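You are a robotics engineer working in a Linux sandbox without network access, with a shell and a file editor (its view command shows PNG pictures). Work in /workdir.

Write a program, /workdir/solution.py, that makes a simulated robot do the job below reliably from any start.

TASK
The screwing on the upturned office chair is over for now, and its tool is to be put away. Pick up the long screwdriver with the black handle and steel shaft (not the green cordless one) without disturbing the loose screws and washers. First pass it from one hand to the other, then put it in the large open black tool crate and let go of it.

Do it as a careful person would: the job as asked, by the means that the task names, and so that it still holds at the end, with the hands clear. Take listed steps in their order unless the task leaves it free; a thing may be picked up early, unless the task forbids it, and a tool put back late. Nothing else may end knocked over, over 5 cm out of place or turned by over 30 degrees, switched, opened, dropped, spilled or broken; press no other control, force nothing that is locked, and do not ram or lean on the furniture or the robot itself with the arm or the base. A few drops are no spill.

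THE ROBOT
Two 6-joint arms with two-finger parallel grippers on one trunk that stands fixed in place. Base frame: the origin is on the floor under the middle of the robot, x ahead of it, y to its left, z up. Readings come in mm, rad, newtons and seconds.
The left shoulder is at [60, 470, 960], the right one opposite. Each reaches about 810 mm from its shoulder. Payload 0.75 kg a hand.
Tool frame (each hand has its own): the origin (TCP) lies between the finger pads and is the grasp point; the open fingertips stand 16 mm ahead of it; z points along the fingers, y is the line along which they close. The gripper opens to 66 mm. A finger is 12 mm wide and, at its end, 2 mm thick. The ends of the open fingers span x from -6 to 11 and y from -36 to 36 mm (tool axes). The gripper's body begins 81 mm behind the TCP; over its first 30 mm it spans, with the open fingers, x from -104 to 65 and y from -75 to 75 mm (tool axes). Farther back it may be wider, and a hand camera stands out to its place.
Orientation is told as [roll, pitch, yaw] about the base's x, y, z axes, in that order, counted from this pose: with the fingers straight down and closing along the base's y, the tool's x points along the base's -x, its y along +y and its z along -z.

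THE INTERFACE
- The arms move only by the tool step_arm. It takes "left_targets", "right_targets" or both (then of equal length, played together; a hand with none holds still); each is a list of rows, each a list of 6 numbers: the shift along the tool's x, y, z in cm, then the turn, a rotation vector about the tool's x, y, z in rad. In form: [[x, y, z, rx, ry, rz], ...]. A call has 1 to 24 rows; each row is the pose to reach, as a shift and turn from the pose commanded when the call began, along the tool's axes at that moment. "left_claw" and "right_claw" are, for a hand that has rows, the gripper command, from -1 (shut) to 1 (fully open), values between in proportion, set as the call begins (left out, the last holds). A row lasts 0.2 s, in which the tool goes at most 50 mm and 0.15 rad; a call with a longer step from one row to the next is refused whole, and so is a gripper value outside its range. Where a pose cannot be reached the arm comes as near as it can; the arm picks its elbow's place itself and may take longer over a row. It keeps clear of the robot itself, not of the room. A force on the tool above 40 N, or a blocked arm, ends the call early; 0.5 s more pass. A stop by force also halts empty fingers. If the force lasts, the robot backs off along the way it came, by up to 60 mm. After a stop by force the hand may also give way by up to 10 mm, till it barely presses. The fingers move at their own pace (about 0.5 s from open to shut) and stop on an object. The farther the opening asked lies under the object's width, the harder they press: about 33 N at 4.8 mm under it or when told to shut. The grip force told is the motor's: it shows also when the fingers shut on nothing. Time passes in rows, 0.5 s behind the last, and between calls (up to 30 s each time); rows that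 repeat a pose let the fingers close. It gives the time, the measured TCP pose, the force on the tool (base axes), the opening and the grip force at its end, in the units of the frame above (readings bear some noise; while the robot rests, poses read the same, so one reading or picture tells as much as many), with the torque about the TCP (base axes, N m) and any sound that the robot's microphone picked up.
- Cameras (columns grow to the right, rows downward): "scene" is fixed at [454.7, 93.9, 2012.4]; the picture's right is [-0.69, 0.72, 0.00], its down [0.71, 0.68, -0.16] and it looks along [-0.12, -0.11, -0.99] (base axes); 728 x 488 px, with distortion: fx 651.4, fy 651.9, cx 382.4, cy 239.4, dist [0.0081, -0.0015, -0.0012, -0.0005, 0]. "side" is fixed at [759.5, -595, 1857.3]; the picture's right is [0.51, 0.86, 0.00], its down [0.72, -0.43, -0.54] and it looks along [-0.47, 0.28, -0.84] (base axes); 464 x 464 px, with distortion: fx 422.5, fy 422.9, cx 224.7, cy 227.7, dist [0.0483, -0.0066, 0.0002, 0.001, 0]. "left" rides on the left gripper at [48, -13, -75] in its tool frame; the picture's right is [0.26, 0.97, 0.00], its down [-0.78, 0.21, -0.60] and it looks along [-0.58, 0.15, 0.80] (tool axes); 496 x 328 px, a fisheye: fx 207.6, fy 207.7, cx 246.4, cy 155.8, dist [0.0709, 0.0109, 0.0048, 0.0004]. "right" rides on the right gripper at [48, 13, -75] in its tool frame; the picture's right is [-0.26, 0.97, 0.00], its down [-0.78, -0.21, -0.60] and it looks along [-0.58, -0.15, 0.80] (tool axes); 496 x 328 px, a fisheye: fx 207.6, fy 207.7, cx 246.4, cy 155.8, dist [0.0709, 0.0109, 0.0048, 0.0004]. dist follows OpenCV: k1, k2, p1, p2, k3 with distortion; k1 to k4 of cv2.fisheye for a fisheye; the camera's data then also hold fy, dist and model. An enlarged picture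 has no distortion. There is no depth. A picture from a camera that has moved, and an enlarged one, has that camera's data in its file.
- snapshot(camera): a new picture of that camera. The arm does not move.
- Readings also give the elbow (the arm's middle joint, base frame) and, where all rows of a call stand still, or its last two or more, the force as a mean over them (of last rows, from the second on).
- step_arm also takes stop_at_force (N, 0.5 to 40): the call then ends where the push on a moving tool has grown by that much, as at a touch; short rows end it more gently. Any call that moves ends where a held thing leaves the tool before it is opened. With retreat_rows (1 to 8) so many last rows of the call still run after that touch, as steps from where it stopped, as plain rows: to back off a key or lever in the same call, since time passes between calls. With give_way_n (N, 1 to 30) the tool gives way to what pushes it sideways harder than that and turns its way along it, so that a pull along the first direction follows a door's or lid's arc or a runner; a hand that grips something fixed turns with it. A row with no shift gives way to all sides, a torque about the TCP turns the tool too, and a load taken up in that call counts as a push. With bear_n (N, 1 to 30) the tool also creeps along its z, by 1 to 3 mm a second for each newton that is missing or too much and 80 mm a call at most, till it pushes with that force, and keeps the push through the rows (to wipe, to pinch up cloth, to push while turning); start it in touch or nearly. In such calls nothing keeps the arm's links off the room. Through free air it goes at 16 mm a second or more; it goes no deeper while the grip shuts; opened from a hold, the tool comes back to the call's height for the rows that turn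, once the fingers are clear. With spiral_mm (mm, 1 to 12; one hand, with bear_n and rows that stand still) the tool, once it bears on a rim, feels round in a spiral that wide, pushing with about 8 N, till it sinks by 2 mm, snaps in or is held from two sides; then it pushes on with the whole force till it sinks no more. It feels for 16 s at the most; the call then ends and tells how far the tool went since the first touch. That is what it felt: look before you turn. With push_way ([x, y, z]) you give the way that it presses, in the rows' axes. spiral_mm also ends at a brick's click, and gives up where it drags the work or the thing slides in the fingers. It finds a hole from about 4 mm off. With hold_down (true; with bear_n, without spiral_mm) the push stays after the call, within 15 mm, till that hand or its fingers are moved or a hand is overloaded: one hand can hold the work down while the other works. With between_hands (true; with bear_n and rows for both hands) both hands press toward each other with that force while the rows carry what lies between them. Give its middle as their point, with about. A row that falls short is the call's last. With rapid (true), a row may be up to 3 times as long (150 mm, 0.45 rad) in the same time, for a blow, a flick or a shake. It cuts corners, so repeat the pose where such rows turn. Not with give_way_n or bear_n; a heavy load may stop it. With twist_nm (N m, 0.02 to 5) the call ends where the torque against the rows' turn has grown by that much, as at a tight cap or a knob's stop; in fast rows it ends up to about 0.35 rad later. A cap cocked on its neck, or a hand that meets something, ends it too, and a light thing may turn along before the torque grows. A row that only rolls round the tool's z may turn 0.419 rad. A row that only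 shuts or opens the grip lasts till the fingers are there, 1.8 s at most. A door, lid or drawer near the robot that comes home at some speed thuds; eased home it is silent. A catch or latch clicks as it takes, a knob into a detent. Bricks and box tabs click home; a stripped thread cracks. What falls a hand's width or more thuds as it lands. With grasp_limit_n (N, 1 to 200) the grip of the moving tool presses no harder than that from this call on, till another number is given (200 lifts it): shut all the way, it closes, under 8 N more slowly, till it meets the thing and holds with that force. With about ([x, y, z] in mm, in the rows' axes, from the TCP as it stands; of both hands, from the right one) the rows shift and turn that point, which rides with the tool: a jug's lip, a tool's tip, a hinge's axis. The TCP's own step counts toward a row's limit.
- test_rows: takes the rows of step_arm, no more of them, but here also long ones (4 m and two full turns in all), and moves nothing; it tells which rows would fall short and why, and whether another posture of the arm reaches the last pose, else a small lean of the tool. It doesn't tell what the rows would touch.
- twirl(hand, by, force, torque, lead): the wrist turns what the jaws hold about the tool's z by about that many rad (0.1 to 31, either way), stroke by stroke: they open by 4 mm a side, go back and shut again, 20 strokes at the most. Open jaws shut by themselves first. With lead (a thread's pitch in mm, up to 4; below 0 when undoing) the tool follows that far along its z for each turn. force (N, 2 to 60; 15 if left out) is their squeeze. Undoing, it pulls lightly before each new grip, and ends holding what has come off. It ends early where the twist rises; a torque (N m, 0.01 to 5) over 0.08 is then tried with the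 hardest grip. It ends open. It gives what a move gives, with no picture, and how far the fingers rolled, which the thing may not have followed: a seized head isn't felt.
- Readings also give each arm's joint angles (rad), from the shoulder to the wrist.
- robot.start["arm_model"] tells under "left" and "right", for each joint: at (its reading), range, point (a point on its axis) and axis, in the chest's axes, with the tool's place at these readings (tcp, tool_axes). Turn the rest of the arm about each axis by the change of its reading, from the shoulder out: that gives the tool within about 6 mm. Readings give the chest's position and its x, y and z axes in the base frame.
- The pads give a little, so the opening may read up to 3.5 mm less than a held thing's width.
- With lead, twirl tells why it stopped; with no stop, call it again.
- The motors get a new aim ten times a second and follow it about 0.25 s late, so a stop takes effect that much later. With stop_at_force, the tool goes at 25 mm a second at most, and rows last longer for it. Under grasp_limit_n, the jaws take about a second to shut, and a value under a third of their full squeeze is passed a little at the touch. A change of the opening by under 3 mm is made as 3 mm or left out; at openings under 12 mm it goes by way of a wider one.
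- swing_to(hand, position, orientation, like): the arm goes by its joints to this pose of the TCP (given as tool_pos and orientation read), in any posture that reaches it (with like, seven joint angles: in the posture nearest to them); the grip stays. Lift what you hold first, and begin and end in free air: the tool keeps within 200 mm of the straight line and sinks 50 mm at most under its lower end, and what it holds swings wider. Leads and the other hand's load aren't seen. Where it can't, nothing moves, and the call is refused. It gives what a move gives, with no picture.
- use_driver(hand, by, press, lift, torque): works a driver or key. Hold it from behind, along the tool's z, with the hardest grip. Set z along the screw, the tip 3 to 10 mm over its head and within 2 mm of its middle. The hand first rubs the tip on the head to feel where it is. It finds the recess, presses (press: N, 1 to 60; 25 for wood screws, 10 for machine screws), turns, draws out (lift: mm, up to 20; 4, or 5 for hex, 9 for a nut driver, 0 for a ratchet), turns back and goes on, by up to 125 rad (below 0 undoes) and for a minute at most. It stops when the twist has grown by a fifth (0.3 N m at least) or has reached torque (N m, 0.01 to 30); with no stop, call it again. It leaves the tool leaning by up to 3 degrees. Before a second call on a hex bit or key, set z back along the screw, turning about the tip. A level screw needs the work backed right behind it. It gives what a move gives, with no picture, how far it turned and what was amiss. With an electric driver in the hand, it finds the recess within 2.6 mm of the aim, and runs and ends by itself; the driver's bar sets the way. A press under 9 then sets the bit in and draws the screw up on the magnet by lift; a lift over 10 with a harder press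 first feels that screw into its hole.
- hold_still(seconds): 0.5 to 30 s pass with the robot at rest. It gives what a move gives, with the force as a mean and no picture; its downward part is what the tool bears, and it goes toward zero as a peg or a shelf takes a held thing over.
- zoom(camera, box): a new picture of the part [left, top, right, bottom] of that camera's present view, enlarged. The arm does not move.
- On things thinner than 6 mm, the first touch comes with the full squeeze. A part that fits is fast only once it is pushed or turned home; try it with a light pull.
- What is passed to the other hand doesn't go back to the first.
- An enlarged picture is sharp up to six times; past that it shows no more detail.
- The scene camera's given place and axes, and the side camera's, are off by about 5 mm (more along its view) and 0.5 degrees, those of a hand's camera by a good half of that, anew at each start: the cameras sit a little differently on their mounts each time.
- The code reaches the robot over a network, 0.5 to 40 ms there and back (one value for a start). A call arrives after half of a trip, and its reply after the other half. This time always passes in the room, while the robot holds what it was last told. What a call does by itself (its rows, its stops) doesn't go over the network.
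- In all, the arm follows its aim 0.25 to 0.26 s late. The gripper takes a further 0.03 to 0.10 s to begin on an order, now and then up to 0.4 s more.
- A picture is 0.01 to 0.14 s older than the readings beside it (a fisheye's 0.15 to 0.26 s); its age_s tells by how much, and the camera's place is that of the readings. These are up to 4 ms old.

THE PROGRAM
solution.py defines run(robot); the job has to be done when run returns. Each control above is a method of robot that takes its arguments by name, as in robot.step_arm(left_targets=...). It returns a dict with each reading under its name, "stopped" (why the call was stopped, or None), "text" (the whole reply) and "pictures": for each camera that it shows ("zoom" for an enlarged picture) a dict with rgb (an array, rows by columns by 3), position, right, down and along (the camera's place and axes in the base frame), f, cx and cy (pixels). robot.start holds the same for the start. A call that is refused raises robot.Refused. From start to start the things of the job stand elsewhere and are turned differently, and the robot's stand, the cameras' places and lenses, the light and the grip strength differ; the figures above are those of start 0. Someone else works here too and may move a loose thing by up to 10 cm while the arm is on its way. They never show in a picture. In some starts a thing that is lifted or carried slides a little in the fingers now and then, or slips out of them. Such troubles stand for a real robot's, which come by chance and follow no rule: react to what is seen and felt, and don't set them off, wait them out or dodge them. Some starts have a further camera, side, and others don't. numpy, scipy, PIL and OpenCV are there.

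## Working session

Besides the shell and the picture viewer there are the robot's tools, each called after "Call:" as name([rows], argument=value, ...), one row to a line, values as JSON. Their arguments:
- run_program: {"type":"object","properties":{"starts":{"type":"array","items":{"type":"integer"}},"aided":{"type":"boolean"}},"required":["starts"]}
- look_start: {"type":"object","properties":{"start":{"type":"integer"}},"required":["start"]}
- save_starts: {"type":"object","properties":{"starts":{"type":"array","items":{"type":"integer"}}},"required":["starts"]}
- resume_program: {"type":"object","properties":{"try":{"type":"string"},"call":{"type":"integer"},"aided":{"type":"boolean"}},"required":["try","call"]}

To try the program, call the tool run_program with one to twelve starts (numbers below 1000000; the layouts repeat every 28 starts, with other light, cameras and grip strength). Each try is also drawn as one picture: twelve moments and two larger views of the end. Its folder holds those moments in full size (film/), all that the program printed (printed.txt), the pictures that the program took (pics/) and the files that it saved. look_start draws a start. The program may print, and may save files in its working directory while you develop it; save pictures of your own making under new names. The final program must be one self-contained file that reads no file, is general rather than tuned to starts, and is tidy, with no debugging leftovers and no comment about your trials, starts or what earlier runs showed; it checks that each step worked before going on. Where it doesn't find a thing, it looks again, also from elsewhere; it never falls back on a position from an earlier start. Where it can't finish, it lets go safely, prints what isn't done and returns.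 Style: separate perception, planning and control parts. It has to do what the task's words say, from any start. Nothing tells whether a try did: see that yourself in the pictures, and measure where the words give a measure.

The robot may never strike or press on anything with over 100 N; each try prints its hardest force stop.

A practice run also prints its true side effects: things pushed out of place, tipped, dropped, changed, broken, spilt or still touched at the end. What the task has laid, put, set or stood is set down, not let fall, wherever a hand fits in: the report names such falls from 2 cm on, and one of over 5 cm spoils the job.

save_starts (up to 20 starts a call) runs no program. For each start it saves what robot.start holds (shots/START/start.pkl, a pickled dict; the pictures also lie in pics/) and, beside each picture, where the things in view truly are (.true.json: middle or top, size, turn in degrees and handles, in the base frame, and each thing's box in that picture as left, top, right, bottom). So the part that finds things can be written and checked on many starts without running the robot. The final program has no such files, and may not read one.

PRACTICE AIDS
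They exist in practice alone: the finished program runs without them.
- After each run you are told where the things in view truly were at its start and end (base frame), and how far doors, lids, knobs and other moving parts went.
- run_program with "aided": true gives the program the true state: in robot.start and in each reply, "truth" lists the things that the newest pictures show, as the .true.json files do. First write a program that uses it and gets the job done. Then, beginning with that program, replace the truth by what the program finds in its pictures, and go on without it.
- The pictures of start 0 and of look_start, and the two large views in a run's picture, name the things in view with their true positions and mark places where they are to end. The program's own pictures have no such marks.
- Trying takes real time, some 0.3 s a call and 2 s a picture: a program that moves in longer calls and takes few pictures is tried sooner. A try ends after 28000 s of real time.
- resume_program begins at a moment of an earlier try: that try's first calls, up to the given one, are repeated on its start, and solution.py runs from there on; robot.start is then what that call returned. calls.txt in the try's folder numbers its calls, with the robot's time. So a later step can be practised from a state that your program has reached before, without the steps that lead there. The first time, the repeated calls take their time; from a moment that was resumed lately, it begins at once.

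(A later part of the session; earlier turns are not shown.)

```bash
cd /workdir && ls && wc -l src/*.py && cat dev/build.sh && cat src/a_head.py src/b_driver.py src/b_more.py
```

```text
dev
pics
runs
shots
solution.py
src
start0
   80 src/a_head.py
   46 src/b_driver.py
   96 src/b_more.py
  136 src/c_view.py
   99 src/d_see_driver.py
   97 src/e_search.py
   61 src/exp1.py
   64 src/exp2.py
   52 src/exp_base.py
   54 src/exp_base2.py
  170 src/f_plan.py
  401 src/g_control.py
 1356 total
cd /workdir; cat src/[a-z]_*.py > dev/core.py
if [ "$1" = dev ]; then cat dev/core.py dev/trace.py > solution.py; fi
if [ "$1" = final ]; then cp dev/core.py solution.py; fi
"""Take the black screwdriver off the upturned chair, pass it from hand to hand and lay it in the crate.

The file has five parts: geometry, the shapes of things, perception, planning and control.
Lengths are in mm, angles in rad; a pose is a 4 x 4 matrix in the robot's base frame.
"""
import itertools
from dataclasses import dataclass, replace

import cv2
import numpy as np
from scipy.spatial.transform import Rotation

# ---------------------------------------------------------------------------------------------
# Geometry
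# ---------------------------------------------------------------------------------------------

UP, LEVEL = np.array([0.0, 0.0, 1.0]), np.array([1.0, 1.0, 0.0])
FINGERS_DOWN = np.diag([-1.0, 1.0, -1.0])
DEG = np.pi / 180


def norm(v):
    return np.sqrt(np.einsum("...i,...i->...", v, v))


def dot(a, b):
    return np.einsum("...i,...i->...", a, b)


def unit(v):
    v = np.asarray(v, float)
    return v / (norm(v)[..., None] + 1e-12)


def heading(yaw):
    """Level unit vectors at these angles from the base's x."""
    return np.stack([np.cos(yaw), np.sin(yaw), np.zeros_like(yaw)], -1)


def turn(vector):
    return Rotation.from_rotvec(vector).as_matrix()


def make_pose(axes, origin):
    pose = np.eye(4)
    pose[:3, :3], pose[:3, 3] = axes, origin
    return pose


def tool_pose(origin, roll=0.0, pitch=0.0, yaw=0.0):
    return make_pose(Rotation.from_euler("xyz", [roll, pitch, yaw]).as_matrix() @ FINGERS_DOWN, origin)


def shifted(pose, base=(0, 0, 0), own=(0, 0, 0)):
    """The pose moved along the base's axes and along its own."""
    return make_pose(pose[:3, :3], pose[:3, 3] + base + pose[:3, :3] @ own)


def to_base(pose, points):
    return np.asarray(points) @ pose[:3, :3].T + pose[:3, 3]


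def to_local(pose, points):
    return (np.asarray(points) - pose[:3, 3]) @ pose[:3, :3]


def offset(start, goal):
    """Shift and rotation vector that lead from start to goal, in start's axes."""
    return to_local(start, goal[:3, 3]), Rotation.from_matrix(start[:3, :3].T @ goal[:3, :3]).as_rotvec()


def between(start, goal, share):
    shift, rotation = offset(start, goal)
    return start @ make_pose(turn(share * rotation), share * shift)


def distance_to_segment(points, a, b):
    share = np.clip(dot(points - a, b - a) / (dot(b - a, b - a) + 1e-9), 0, 1)
    return norm(points - a - share[..., None] * (b - a))



# ---------------------------------------------------------------------------------------------
# The shapes of things
# ---------------------------------------------------------------------------------------------

TABLE = 750.0
PLATFORM, PLATFORM_EDGE = 835.0, 170.0


@dataclass(frozen=True)
class Driver:
    """The screwdriver: the butt of its handle and the direction to its tip."""
    butt: np.ndarray
    axis: np.ndarray

    # A station is a distance from the butt.
    LENGTH, HANDLE, BELLY, WAIST = 222.0, 118.0, 33.0, 86.0
    PROFILE = np.array([[0, 0], [1, 5.5], [4, 10.5], [8, 13.6], [15, 16.0], [22, 17.1], [30, 17.4], [45, 16.8],
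                        [60, 14.8], [75, 12.4], [85, 11.5], [95, 12.6], [108, 14.8], [113, 13.8], [117, 9.0],
                        [118, 5.2], [124.5, 5.2], [125, 3.0], [217, 3.0], [222, 0.5]])
    # Lying on a level top: the height of its axis at the butt, and the slope towards the tip.
    REST_HEIGHT, REST_SLOPE = 16.8, -0.035

    @classmethod
    def radius(cls, station):
        return np.interp(station, *cls.PROFILE.T)

    @classmethod
    def lying(cls, place, way, station):
        """On a level top, with this station over the place."""
        axis = unit(unit(way * LEVEL) + cls.REST_SLOPE * UP)
        return cls(place - station * axis * LEVEL + cls.REST_HEIGHT * UP, axis)

    def at(self, station):
        return self.butt + np.asarray(station, float)[..., None] * self.axis

    def moved(self, pose):
        return Driver(to_base(pose, self.butt), pose[:3, :3] @ self.axis)

    def seen_from(self, pose):
        return self.moved(np.linalg.inv(pose))

    def gap(self, other):
        """How far apart the two lie, at the worse end."""
        return norm(self.at([0, self.LENGTH]) - other.at([0, self.LENGTH])).max()


def wire(corners, step=14.0):
    """Rows of a point and the direction there, along a chain of corners."""
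    corners, rows = np.asarray(corners, float), []
    for a, b in zip(corners[:-1], corners[1:]):
        count = max(1, round(norm(b - a) / step))
        rows += [np.r_[a + (k + 0.5) / count * (b - a), unit(b - a)] for k in range(count)]
    return np.array(rows)


def ring(corners, z):
    return [[x, y, z] for x, y in [*corners, corners[0]]]


def rectangle(x, y, z):
    return ring([(x, y), (-x, y), (-x, -y), (x, -y)], z)


def distance_to_block(beside, above):
    """From how far a point lies beside a block and how far above it; below zero inside."""
    return np.hypot(np.maximum(beside, 0), np.maximum(above, 0)) + np.minimum(np.maximum(beside, above), 0)


@dataclass(frozen=True)
class Crate:
    """The tool crate. Its frame lies in the middle of its rim, with x along it."""
    pose: np.ndarray

    HALF_LENGTH, HALF_WIDTH, DEPTH = 208.0, 108.0, 97.0
    HEIGHT, NEAREST, TURNS = TABLE + 100, PLATFORM_EDGE + 80, np.arange(0, 180, 3) * DEG
    OUTLINE = wire(rectangle(209, 109, 0))
    WIRE = np.vstack([OUTLINE, wire(rectangle(206, 106, -DEPTH), 28)]
                     + [wire(edge, 25) for edge in zip(rectangle(207, 107, -DEPTH)[:4], rectangle(207, 107, 0))])

    def beyond_edge(self, points):
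        """How far outside the walls, seen from above; below zero inside."""
        return (np.abs(to_local(self.pose, points)[..., :2]) - [self.HALF_LENGTH, self.HALF_WIDTH]).max(-1)

    def distance(self, points):
        return distance_to_block(np.abs(self.beyond_edge(points)) - 2, to_local(self.pose, points)[..., 2])


@dataclass(frozen=True)
class Chair:
    """The upturned chair. Its frame lies on the seat under the gas lift, with x towards the backrest."""
    pose: np.ndarray

    EDGE = [(-303, 0), (-301, 100), (-295, 170), (-280, 210), (-250, 230), (-200, 238), (-120, 232), (-20, 218),
            (70, 203), (145, 188), (178, 168), (195, 135), (199, 80), (202, -100), (199, -170), (188, -210),
            (160, -232), (100, -241), (0, -250), (-80, -252), (-160, -248), (-230, -240), (-268, -222),
            (-286, -190), (-297, -140), (-302, -70)]
    PLATE = [(123, 62), (112, -108), (80, -107), (62, -78), (20, -52), (-70, -50), (-95, -65), (-115, -94),
             (-140, -92), (-128, 104), (-102, 104), (-83, 70), (-55, 51), (20, 48), (60, 40), (90, 62)]
    HEIGHT, NEAREST, TURNS = TABLE + 75, PLATFORM_EDGE + 300, np.arange(-180, 180, 3) * DEG
    OUTLINE = WIRE = np.vstack([wire(ring(EDGE, 0)), wire(ring(PLATE, 0))])
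    # What stands on the seat, as two ends and a radius: knob, housing, lever, gas lift, legs and castors.
    LEGS = heading((64.5 + 72 * np.arange(5)) * DEG)
    RODS = ([([-80, 6, 15], [-80, 6, 85], 38), ([-60, 3, 15], [25, -3, 15], 48),
             ([25, -50, 37], [17, -255, 37], 10), ([0, 0, 25], [0, 0, 375], 26)]
            + [(380 * UP, 300 * leg + 405 * UP, 26) for leg in LEGS]
            + [(310 * leg + 420 * UP, 310 * leg + 455 * UP, 40) for leg in LEGS])

    def rods(self):
        return [(to_base(self.pose, [a, b]), radius) for a, b, radius in self.RODS]

    def beyond_edge(self, points):
        """How far outside the seat, seen from above; below zero inside."""
        corners = np.array(self.EDGE, float)
        outward = unit(np.roll(corners, -1, 0) - corners) @ [[0, 1], [-1, 0]]
        return (to_local(self.pose, points)[..., :2] @ outward.T - dot(corners, outward)).max(-1)

    def distance(self, points):
        return np.min([distance_to_block(self.beyond_edge(points), points[..., 2] - self.HEIGHT)]
                      + [distance_to_segment(points, *ends) - radius for ends, radius in self.rods()], 0)


@dataclass(frozen=True)
class Room:
    chair: Chair
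    crate: Crate

    def top(self, points):
        """The height of what a thing would lie on there."""
        return np.select([self.chair.beyond_edge(points) < 0, self.crate.beyond_edge(points) < 0,
                          points[..., 0] < PLATFORM_EDGE], [Chair.HEIGHT, Crate.HEIGHT - Crate.DEPTH, PLATFORM], TABLE)

    def distance(self, points):
        return np.min([self.chair.distance(points), self.crate.distance(points), points[..., 2] - TABLE,
                       distance_to_block(points[..., 0] - PLATFORM_EDGE, points[..., 2] - PLATFORM)], 0)

    def settle(self, driver):
        """The screwdriver laid flat on the top under it, unless it plainly leans on something."""
        middle = driver.at(Driver.HANDLE / 2)
        flat = Driver.lying(middle * LEVEL + self.top(middle) * UP, driver.axis, Driver.HANDLE / 2)
        return flat if flat.gap(driver) < 35 else driver
```

```bash
cd /workdir && cat src/c_view.py src/d_see_driver.py src/e_search.py
```

```text
# ---------------------------------------------------------------------------------------------
# Perception
# ---------------------------------------------------------------------------------------------

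def blur(image, sigma):
    return cv2.GaussianBlur(image, (0, 0), sigma) if sigma else image


class View:
    """A picture with its camera, and how well it supports the edges of a shape."""

    def __init__(self, picture):
        self.rgb = np.asarray(picture["rgb"], np.uint8)
        self.eye = np.array(picture["position"], float)
        self.axes = unit([picture["right"], picture["down"], picture["along"]])
        self.focal = np.array([picture["f"], picture.get("fy", picture["f"])], float)
        self.centre = np.array([picture["cx"], picture["cy"]], float)
        self.fisheye = picture.get("model") == "fisheye"
        self.dist = np.array(picture.get("dist", np.zeros(5)), float)
        self.size = np.array(self.rgb.shape[1::-1])
        self.log = np.log(self.rgb.astype(np.float32) + 20)
        self.usable = np.ones(self.rgb.shape[:2], np.uint8)
        if self.fisheye:
            columns, rows = np.meshgrid(*map(np.arange, self.size))
            self.usable[np.hypot(columns - self.size[0] / 2, rows - self.size[1] / 2) > 0.47 * self.size[0]] = 0
        self._edges = {}

    def project(self, points):
        return self._pixels((points - self.eye) @ self.axes.T)

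    def _pixels(self, local):
        x, y, z = np.moveaxis(local, -1, 0)
        k = self.dist
        if self.fisheye:
            aside = np.hypot(x, y) + 1e-9
            angle = np.arctan2(aside, z)
            a2 = angle * angle
            scale = angle * (1 + a2 * (k[0] + a2 * (k[1] + a2 * (k[2] + a2 * k[3])))) / aside
            u, v = x * scale, y * scale
        else:
            depth = np.maximum(z, 1.0)
            u, v = np.clip(x / depth, -2, 2), np.clip(y / depth, -2, 2)
            r2 = u * u + v * v
            scale = 1 + r2 * (k[0] + r2 * (k[1] + r2 * k[4]))
            u, v = (u * scale + 2 * k[2] * u * v + k[3] * (r2 + 2 * u * u),
                    v * scale + 2 * k[3] * u * v + k[2] * (r2 + 2 * v * v))
        return np.stack([u, v], -1) * self.focal + self.centre

    @staticmethod
    def _look_up(image, pixels):
        flat = np.asarray(pixels, np.float32).reshape(-1, pixels.shape[-2], 2)
        values = cv2.remap(image, flat, None, cv2.INTER_LINEAR, borderMode=cv2.BORDER_CONSTANT)
        return values.reshape(pixels.shape[:-1] + image.shape[2:])

    def sample(self, image, points):
        return self._look_up(image, self.project(points))

    def shows(self, pixels):
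        return self._look_up(self.usable, pixels) > 0

    def hide(self, corners):
        """Leave out the part of the picture that a convex body covers."""
        pixels = np.clip(self.project(corners), -4000, 4000)
        cv2.fillConvexPoly(self.usable, cv2.convexHull(np.round(pixels).astype(np.int32)), 0)
        self._edges.clear()

    def edges(self, spread):
        if spread not in self._edges:
            self._edges[spread] = (blur(self.edges(0), spread) * np.sqrt(1 + spread ** 2 / 2) if spread
                                   else edge_field(self.log, self.usable) * self.usable[..., None])
        return self._edges[spread]

    def contour(self, points, normals):
        """Pixels of points on an outline, and its normals in the picture. Each given normal is square to the sight."""
        local, across = (points - self.eye) @ self.axes.T, normals @ self.axes.T
        flat = across[..., :2]
        if self.fisheye:
            flat = flat - (across[..., 2] / (norm(local) + local[..., 2]))[..., None] * local[..., :2]
        return self._pixels(local), unit(flat)

    def support(self, pixels, normals, spread, brighter=0.0):
        """About -1 to 1: is there an edge at each pixel, square to its normal?

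        brighter: the weight given to the picture getting brighter the way that the normal points.
        """
        field = self._look_up(self.edges(spread), pixels)
        a, b = normals[..., 0], normals[..., 1]
        return (field[..., 0] * (a * a - b * b) + field[..., 1] * 2 * a * b
                + brighter * (field[..., 2] * a + field[..., 3] * b)) / (1 + np.abs(brighter))


def edge_field(image, usable):
    """Edges as vectors at twice their normal's angle, and the grey slope: about 1 long whatever the contrast."""
    grey = image.mean(2, keepdims=True)
    channels = np.concatenate([blur(grey, 0.7)[..., None], 0.6 * blur(image - grey, 1.0)], 2)
    gx, gy = (cv2.Scharr(channels, -1, *order, scale=1 / 32) for order in ((1, 0), (0, 1)))
    xx, yy, xy = (gx * gx).sum(2), (gy * gy).sum(2), (gx * gy).sum(2)
    energy = xx + yy
    floor = 3 * np.median(energy[usable > 0] if usable.any() else energy) + 0.01 ** 2
    level = 0.5 * energy + blur(energy, 2.0) + floor
    root = np.sqrt(level)
    return np.stack([(xx - yy) / level, 2 * xy / level, gx[..., 0] / root, gy[..., 0] / root], -1)


def fit(view, contour, sigma, spreads, brighter=0.0, weights=None, seeds=6000, climbers=160):
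    """The parameters at which a shape fits the view best, and its score. Each lies within about its sigma of zero.

    contour(parameters) gives the shape's pixels and normals. Many guesses climb on their own over ever
    sharper edges, in steps that move the shape by about the width of these edges.
    """
    rng, count = np.random.default_rng(0), len(sigma)
    pixels, normals = contour(np.vstack([np.zeros(count), 0.02 * np.diag(sigma)]))
    slopes = dot(pixels[1:] - pixels[0], normals[0]) * view.shows(pixels[0]) / 0.02
    stiffness, directions = np.linalg.eigh(slopes @ slopes.T / slopes.shape[1])

    def merit(guesses, spread):
        w = np.ones(pixels.shape[1]) if weights is None else weights if spread == 0 else np.maximum(weights, 0)
        return view.support(*contour(guesses * sigma), spread, brighter) @ w / (w > 0).sum() - 0.004 * dot(guesses, guesses)

    pool = np.vstack([np.zeros(count), rng.normal(size=(seeds, count))])
    pool = pool[np.argsort(-merit(pool, spreads[0]))[:climbers]]
    for spread in (*spreads, spreads[-1]):
        scores = merit(pool, spread)
        stride = directions / np.sqrt(stiffness / (1 + spread ** 2) + 2)
        for _ in range(30):
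            trial = pool + (rng.normal(size=pool.shape) * rng.uniform(0.1, 0.7, (len(pool), 1))) @ stride.T
            trial_scores = merit(trial, spread)
            better = trial_scores > scores
            pool[better], scores[better] = trial[better], trial_scores[better]
        if spread == spreads[-1]:
            pool = np.repeat(pool[np.argsort(-scores)[:climbers // 8]], 4, 0)
    pixels, normals = contour(pool[:1] * sigma)
    w = np.ones(pixels.shape[1], bool) if weights is None else weights > 0
    score = view.support(pixels, normals, spreads[-1], brighter)[0][w].mean() / max(view.shows(pixels)[0][w].mean(), 0.75)
    return pool[0] * sigma, float(score)

def finger_corners(width, side):
    """Corners of the hull round one finger, in the tool's frame."""
    corners = np.array([[-6, 0, 16], [11, 0, 16], [-6, 3, 16], [11, 3, 16], [-17, 0, -62], [20, 0, -62],
                        [-17, 34, -40], [20, 34, -40], [-17, 36, -75], [20, 36, -75], [-17, 0, -85], [20, 0, -85]])
    return (corners + [0, width / 2, 0]) * [1, side, 1]


def hide_fingers(view, pose, width):
    for side in (-1, 1):
        view.hide(to_base(pose, finger_corners(width + 3, side)))


class Outline:
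    """The outline that screwdrivers show to a camera: both flanks and the two round ends of the handle."""
    FLANK = np.r_[np.arange(14.0, 109, 4.5), 121.0, np.arange(128.0, 214, 6.0), 218.5, 220.5]
    STATIONS = np.tile(FLANK, 2)
    SIDES = np.repeat([1.0, -1.0], len(FLANK))
    RADII = Driver.radius(STATIONS)
    SLOPES = (Driver.radius(STATIONS + 1) - Driver.radius(STATIONS - 1)) / 2
    # Each end as a ball: its station, its radius, the way that it faces, and the angles used of its rim.
    ENDS = ((15.7, 15.7, -1, np.linspace(-1.3, 1.3, 13)), (106.0, 14.6, 1, np.array([-1.1, -0.8, -0.5, 0.5, 0.8, 1.1])))
    ON_HANDLE = np.r_[STATIONS < Driver.HANDLE, np.ones(len(ENDS[0][3]) + len(ENDS[1][3]), bool)]
    BRIGHTER_OUTSIDE = np.where(ON_HANDLE, 0.45, -0.15)

    @classmethod
    def trace(cls, eye, butt, axis, girth=1.0):
        """Points and outward normals for n screwdrivers. The handle has flats, so its girth varies."""
        butt, axis, girth = butt[:, None], axis[:, None], np.reshape(girth, (-1, 1))
        ahead = dot(eye - butt, axis)
        aside = eye - butt - ahead[..., None] * axis
        toward = unit(aside)
        across = np.cross(axis, toward)
        radii = cls.RADII * np.where(cls.STATIONS < Driver.HANDLE, girth, 1.0)
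        cos = np.clip((radii + cls.SLOPES * (ahead - cls.STATIONS)) / norm(aside), -1, 1)
        radial = cos[..., None] * toward + (cls.SIDES * np.sqrt(1 - cos ** 2))[..., None] * across
        points = [butt + cls.STATIONS[:, None] * axis + radii[..., None] * radial]
        normals = [radial - cls.SLOPES[:, None] * axis]
        for station, radius, facing, angles in cls.ENDS:
            size = (radius * girth)[..., None]
            middle = butt + (station + facing * (radius - size)) * axis
            sight = unit(eye - middle)
            outward = np.cross(across, sight)
            outward *= facing * np.sign(dot(outward, axis))[..., None]
            sin = np.minimum(size / norm(eye - middle)[..., None], 1)
            rim = np.cos(angles)[:, None] * outward + np.sin(angles)[:, None] * across
            normals.append(sin * sight + np.sqrt(1 - sin ** 2) * rim)
            points.append(middle + size * normals[-1])
        return np.concatenate(points, 1), np.concatenate(normals, 1)

    @classmethod
    def in_sight(cls, eye, driver):
        """Which of the points the screwdriver's own handle leaves open to the camera."""
        points = cls.trace(eye, driver.butt[None], driver.axis[None])[0][0]
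        stations = np.arange(16.0, 107, 6)
        gaps = distance_to_segment(driver.at(stations)[:, None], eye, points)
        return (gaps > Driver.radius(stations)[:, None] - 1.6).all(0)


def fit_driver(view, guess, axes, shift, swing, **effort):
    """The screwdriver near a guess, and how well it fits.

    shift and swing: how far the guess may be off along the axes, and about them in degrees.
    """
    pivot = Driver.HANDLE / 2
    seen = Outline.in_sight(view.eye, guess)

    def place(parameters):
        axis = Rotation.from_rotvec(parameters[:, 3:6] @ axes.T).apply(guess.axis)
        return guess.at(pivot) + parameters[:, :3] @ axes.T - pivot * axis, axis

    def contour(parameters):
        points, normals = Outline.trace(view.eye, *place(parameters), 1 + parameters[:, 6])
        points, normals = points[:, seen], normals[:, seen]
        return view.contour(np.hstack([points] + [(points + gap * normals)[:, flank] for gap in GAPS]), np.hstack([normals] + [normals[:, flank] for gap in GAPS]))

    flank = (np.r_[Outline.STATIONS < Driver.HANDLE, np.zeros(len(seen) - len(Outline.STATIONS), bool)])[seen]
    extra = flank.sum() * len(GAPS)
    best, score = fit(view, contour, np.r_[shift, np.multiply(swing, DEG), 0.025], (2.5, 1.2, 0),
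                      np.r_[Outline.BRIGHTER_OUTSIDE[seen] * POL, np.zeros(extra)], np.r_[np.ones(seen.sum()), -NEG * np.ones(extra)], **effort)
    butt, axis = place(best[None])
    return Driver(butt[0], axis[0]), score


def fit_wire(view, thing, shift, swing, **effort):
    """The crate or chair near a guess, and how well it fits. shift and swing go by the base's axes."""
    def place(parameters):
        axes = Rotation.from_rotvec(parameters[:, 3:]).as_matrix() @ thing.pose[:3, :3]
        return axes, thing.pose[:3, 3] + parameters[:, :3]

    def contour(parameters):
        axes, origins = place(parameters)
        points = thing.WIRE[:, :3] @ axes.swapaxes(1, 2) + origins[:, None]
        return view.contour(points, np.cross(thing.WIRE[:, 3:] @ axes.swapaxes(1, 2), points - view.eye))

    best, score = fit(view, contour, np.r_[shift, np.multiply(swing, DEG)], (2.5, 1.2), **effort)
    axes, origins = place(best[None])
    return replace(thing, pose=make_pose(axes[0], origins[0])), score
GAPS=(); NEG=0.5; POL=1


def search_level(view, height, allowed, outline, turns, grain, count):
    """Poses on a level plane at which a flat outline fits the view best.

    allowed(points) tells where its origin may lie. A row of the outline holds a point, the normal
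    there, the weight of an edge, and the weight of getting brighter along the normal.
    """
    places = np.stack(np.meshgrid(np.arange(100, 1000, 10), np.arange(-700, 700, 10), [height]), -1)[:, :, 0]
    places = places[allowed(places) & view.shows(view.project(places))]
    if len(places) < 20:
        return []
    radius = int(norm(outline[:, :2]).max() / grain) + 2
    xs, ys = (np.arange(low - (radius + 1) * grain, high + (radius + 1) * grain, grain)
              for low, high in zip(places.min(0)[:2], places.max(0)[:2]))
    grid = np.stack(np.meshgrid(xs, ys, [height]), -1)[:, :, 0]
    shown = cv2.erode(view.sample(view.usable, grid), np.ones((3, 3), np.uint8))
    field = blur(edge_field(view.sample(view.log, grid), shown) * shown[..., None], grain / 4.5).astype(np.float32)
    inner = grid[radius:-radius, radius:-radius]
    best, best_turn = np.full(inner.shape[:2], -1e9, np.float32), np.zeros(inner.shape[:2])
    for yaw in turns:
        axes = turn(yaw * UP)[:2, :2]
        columns, rows = (np.round(outline[:, :2] @ axes.T / grain).astype(int) + radius).T
        (a, b), (edge, brighter) = (outline[:, 2:4] @ axes.T).T, outline[:, 4:].T
        template = np.zeros((2 * radius + 1, 2 * radius + 1, 4), np.float32)
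        np.add.at(template, (rows, columns),
                  np.stack([edge * (a * a - b * b), edge * 2 * a * b, brighter * a, brighter * b], -1))
        scores = cv2.matchTemplate(field, template, cv2.TM_CCORR)
        best_turn[scores > best] = yaw
        best = np.maximum(best, scores)
    best[~allowed(inner)] = -1e9
    poses = []
    for _ in range(count):
        row, column = np.unravel_index(best.argmax(), best.shape)
        poses.append(make_pose(turn(best_turn[row, column] * UP), inner[row, column]))
        cv2.circle(best, (int(column), int(row)), round(30 / grain), -1e9, -1)
    return poses


def find_furniture(views, kind):
    """The crate or the chair as all the views together show it, and how well."""
    points, ways = kind.OUTLINE[:, :2], kind.OUTLINE[:, 3:]
    outline = np.hstack([points, np.cross(ways, UP)[:, :2], np.tile([1, 0], (len(points), 1))])
    best, best_score = None, 0.0
    for view in views:
        for pose in search_level(view, kind.HEIGHT, lambda places: places[..., 0] > kind.NEAREST, outline,
                                 kind.TURNS, 4.0, 4):
            fits = [fit_wire(other, kind(pose), [15, 15, 6], [0, 0, 3], seeds=600, climbers=24) for other in views]
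            weights = np.array([max(score, 0.01) for _, score in fits]) ** 2
            if weights.sum() > best_score ** 2:
                origin, way = (np.average([thing.pose[:3, k] for thing, _ in fits], 0, weights) for k in (3, 0))
                best = kind(make_pose(turn(np.arctan2(way[1], way[0]) * UP), origin * LEVEL + kind.HEIGHT * UP))
                best_score = weights.sum() ** 0.5
    return best, best_score


def search_driver(view, top, allowed, count=4):
    """Guesses at a screwdriver on a level top: a dark handle and a bright shaft."""
    middle = 14.0
    model = Driver.lying(-middle * UP, heading(0.0), Driver.HANDLE / 2)
    points, normals = (part[0, :, :2] for part in Outline.trace(1e4 * UP, model.butt[None], model.axis[None]))
    normals, handle = unit(normals), Outline.ON_HANDLE[:, None]
    outline = np.hstack([points + ~handle * normals, normals, np.where(handle, [0.3, 1], [0.3, -1])])
    return [model.moved(pose)
            for pose in search_level(view, top + middle, allowed, outline, np.arange(0, 360, 2.5) * DEG, 2.5, count)]


def hide_chair(view, chair):
    """Leave out what the chair's column and legs cover."""
    ball = unit([corner for corner in itertools.product((-1, 0, 1), repeat=3) if any(corner)])
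    for ends, radius in chair.rods():
        view.hide((ends[:, None] + radius * ball).reshape(-1, 3))


def fit_lying(view, guess, doubt, **effort):
    """Fit a screwdriver that rests on something, up to about doubt mm from the guess."""
    return fit_driver(view, guess, np.eye(3), [doubt + 2, doubt + 2, doubt], [0.4 * doubt, 0.4 * doubt, 2 + 0.3 * doubt],
                      **effort)


def find_driver(view, room, tops, doubt, near=None):
    """Screwdrivers that the view seems to show on these tops, each with its score."""
    findings = []
    for name in tops:
        def allowed(places, height=TOPS[name]):
            close = True if near is None else norm((places - near.at(Driver.HANDLE / 2)) * LEVEL) < 160
            return (room.top(places) == height) & close

        findings += [fit_lying(view, guess, doubt, seeds=1000, climbers=40)
                     for guess in search_driver(view, TOPS[name], allowed)]
    return findings


TOPS = {"seat": Chair.HEIGHT, "crate": Crate.HEIGHT - Crate.DEPTH, "table": TABLE}
ALL_TOPS = tuple(TOPS)
# Scores of a fitted screwdriver.
CLEAR, LIKELY, FAINT = 0.56, 0.5, 0.36
```

```bash
cd /workdir && cat src/f_plan.py
```

```text
# ---------------------------------------------------------------------------------------------
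# Planning
# ---------------------------------------------------------------------------------------------

OPEN = 66.0
HOVER = 80.0
TRAVEL_HEIGHT = Crate.HEIGHT + 80
LANE = PLATFORM_EDGE + 130


@dataclass(frozen=True)
class Grasp:
    """How a hand stands on the screwdriver.

    facing is 1 with the hand's camera on the butt's side, else -1. roll turns the hand about the
    screwdriver from straight above it, pitch leans it along it, and depth is how far the
    screwdriver's axis lies ahead of the grasp point.
    """
    station: float
    facing: float = 1.0
    roll: float = 0.0
    pitch: float = 0.0
    depth: float = 4.0
    opening: float = OPEN

    @classmethod
    def of(cls, held):
        """From the screwdriver in the tool's frame."""
        station = -held.butt[0] / held.axis[0]
        return cls(station, -np.sign(held.axis[0]), 0.0, np.arctan(held.axis[2] / held.axis[0]), held.at(station)[2])

    def pose(self, driver):
        x = -self.facing * driver.axis
        z = unit(x[2] * x - UP)
        axes = np.column_stack([x, np.cross(z, x), z]) @ Rotation.from_euler("XY", [self.roll, self.pitch]).as_matrix()
        return make_pose(axes, driver.at(self.station) - self.depth * axes[:, 2])


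def hand_balls(opening, held=None):
    """Balls (middle and radius, with some room to spare) round a hand and what it holds, in the tool's frame."""
    finger = np.array([[-6, 3, 16, 1], [11, 3, 16, 1], [2, 5, -3, 11], [2, 12, -22, 17], [2, 17, -42, 24],
                       [2, 18, -65, 26]]) + [0, opening / 2, 0, 0]
    body = [[0, y, -103, 32] for y in (-52, -18, 18, 52)] + [[48, 0, -92, 32], [-45, 0, -110, 34],
                                                            [-85, 0, -112, 44], [0, 0, -150, 50]]
    balls = [finger, finger * [1, -1, 1, 1], body]
    if held is not None:
        stations = np.linspace(12, Driver.LENGTH, 9)
        balls.append(np.column_stack([held.at(stations), Driver.radius(stations)]))
    return np.vstack(balls)


class Arm:
    """What an arm can reach, and how near it comes to the room."""
    LINK, WRIST, EASY_REACH = 303.0, 200.0, 578.0

    def __init__(self, side, chest):
        self.side = side
        self.shoulder = np.asarray(chest) + [60, side * 470, 0]
        self.rest = tool_pose([LANE - 30, side * 440, TABLE + 260])

    def joints(self, poses):
        """Where the elbow and the wrist are."""
        wrist = poses[:, :3, 3] - self.WRIST * poses[:, :3, 2]
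        reach = wrist - self.shoulder
        upward = unit(np.cross(reach, np.cross(UP, reach)))
        rise = np.sqrt(np.maximum(self.LINK ** 2 - dot(reach, reach) / 4, 0))
        return self.shoulder + reach / 2 + rise[:, None] * upward, wrist

    def strain(self, poses):
        """By about how many mm the poses lie beyond what the arm does with ease."""
        elbow, wrist = self.joints(poses)
        forearm, y, z = unit(wrist - elbow), poses[:, :3, 1], poses[:, :3, 2]
        lateral, hinge = unit(np.cross(UP, wrist - self.shoulder)), unit(np.cross(forearm, z))
        roll, bend, twist = (np.arccos(np.clip(dot(a, b), -1, 1)) for a, b in ((lateral, hinge), (forearm, z), (hinge, y)))
        span = norm(wrist - self.shoulder)
        return np.maximum([span - self.EASY_REACH, 230 - span, 100 * (roll - 2.3), 100 * (bend - 2.05),
                           100 * (0.3 - bend), 100 * (twist - 2.7)], 0).sum(0)

    def overlap(self, poses, balls, room, margin=0.0):
        """How deep the hand's balls or the arm's links reach into the room's things."""
        elbow, wrist = self.joints(poses)
        links = np.stack([wrist + share * (elbow - wrist) for share in np.linspace(0, 1, 6)]
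                         + [(2 * elbow + self.shoulder) / 3], 1)
        hand = balls[..., :3] @ poses[:, :3, :3].swapaxes(1, 2) + poses[:, None, :3, 3]
        depth = np.maximum((balls[..., 3] - room.distance(hand)).max(1), (55 - room.distance(links)).max(1))
        return np.maximum(depth + margin, 0)


def plan_route(arm, start, goal, balls, room):
    """Poses to go through in straight lines: up, across, if need be by the free lane near the robot, and down."""
    def raised(pose):
        return shifted(pose, max(TRAVEL_HEIGHT - pose[2, 3], 0) * UP)

    def drawn_in(pose):
        outward = (pose[:3, 3] - arm.shoulder) * LEVEL
        return shifted(pose, -outward * max(pose[0, 3] - LANE, 0) / max(outward[0], 1))

    def cost(route):
        poses = np.array([between(a, b, share) for a, b in zip(route, route[1:]) for share in np.linspace(0, 1, 10)])
        return (arm.overlap(poses, balls, room, 20).max() + arm.strain(poses).max()
                + 0.02 * norm(np.diff(poses[:, :3, 3], axis=0)).sum() + len(route))

    first, last = raised(start), raised(goal)
    near, far = drawn_in(first), drawn_in(last)
    upright = make_pose(FINGERS_DOWN, (near[:3, 3] + far[:3, 3]) / 2)
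    route = min(([first, *via, last] for via in ([], [near], [far], [near, far], [near, upright, far])), key=cost)
    route = [start, *route, goal]
    return [b for a, b in zip(route[:-2], route[1:-1]) if apart(a, b) and apart(b, goal)] + [goal]


def apart(a, b):
    shift, rotation = offset(a, b)
    return norm(shift) > 15 or norm(rotation) > 0.15


def plan_pick(arm, driver, room):
    """The easiest grasp on the lying screwdriver, and its cost. Up to about 25 it can be done."""
    grasps, costs = [], []
    for (station, dislike), facing, roll, pitch, play in itertools.product(
            ((Driver.BELLY, 0), (24, 3), (44, 3), (Driver.WAIST, 5)), (1, -1),
            np.arange(-32, 33, 4) * DEG, np.arange(-30, 31, 10) * DEG, (15, 10, 7)):
        grasp = Grasp(station, facing, roll, pitch, 0.0, min(2 * (Driver.radius(station) + play), OPEN))
        pose = grasp.pose(driver)
        lowest = to_base(pose, hand_balls(grasp.opening)[[0, 1, 6, 7], :3])[:, 2].min()
        depth = max((room.top(pose[:3, 3]) + 1.5 - lowest) / -pose[2, 2], 2.0)
        grasps.append(replace(grasp, depth=depth))
        costs.append(dislike + 2 * (1 - facing) + 6 * abs(roll) + 12 * abs(pitch) + 0.3 * (15 - play)
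                     + 0.5 * max(depth - 6, 0) + 5 * max(depth - 12, 0))
    poses = np.array([grasp.pose(driver) for grasp in grasps])
    balls = np.array([hand_balls(grasp.opening) for grasp in grasps])
    for back in (0, HOVER / 2, HOVER):
        along = poses @ make_pose(np.eye(3), [0, 0, -back])
        costs += 0.2 * arm.strain(along) + arm.overlap(along, balls, room)
    best = np.argmin(costs)
    return grasps[best], costs[best]


def plan_pass(giver, held):
    """Where the giver holds the screwdriver out, and how the other hand takes it.

    The hands meet in front of the robot, each from its own side, one on the handle's belly and one on its waist.
    """
    hold = replace(Grasp.of(held), roll=giver.side * 70 * DEG)
    station = (max(Driver.WAIST, hold.station + 36) if hold.station < Driver.HANDLE / 2
               else min(Driver.BELLY, hold.station - 36))
    axis = hold.facing * heading(0.0)
    offered = Driver([LANE + 45, 0, TRAVEL_HEIGHT + 25] - Driver.HANDLE / 2 * axis, axis)
    return hold.pose(offered), Grasp(station, hold.facing, -hold.roll)


def plan_laying(arm, held, room):
    """The hand's pose when the screwdriver lies lengthwise on the crate's floor, and the cost."""
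    poses, costs = [], []
    for way, along, roll in itertools.product((1, -1), np.arange(-60, 61, 20), np.arange(-20, 21, 5) * DEG):
        driver = Driver.lying(np.array([along, 0, -Crate.DEPTH]), way * heading(0.0), Driver.LENGTH / 2)
        poses.append(replace(Grasp.of(held), roll=roll).pose(driver.moved(room.crate.pose)))
        costs.append(0.05 * abs(along) + 20 * abs(roll) + 2 * norm(offset(arm.rest, poses[-1])[1]))
    for height in (15, 80, 160):
        above = np.array([shifted(pose, height * UP) for pose in poses])
        costs += 0.4 * arm.strain(above) + arm.overlap(above, hand_balls(46, held), room)
    best = np.argmin(costs)
    return poses[best], costs[best]


def look_outs(arm):
    """Poses from which the hand's camera shows the seat and the table."""
    return [tool_pose([LANE, arm.side * y, TABLE + 250], pitch=pitch * DEG)
            for y, pitch in ((330, -30), (130, -30), (130, 0), (330, 0))]
```

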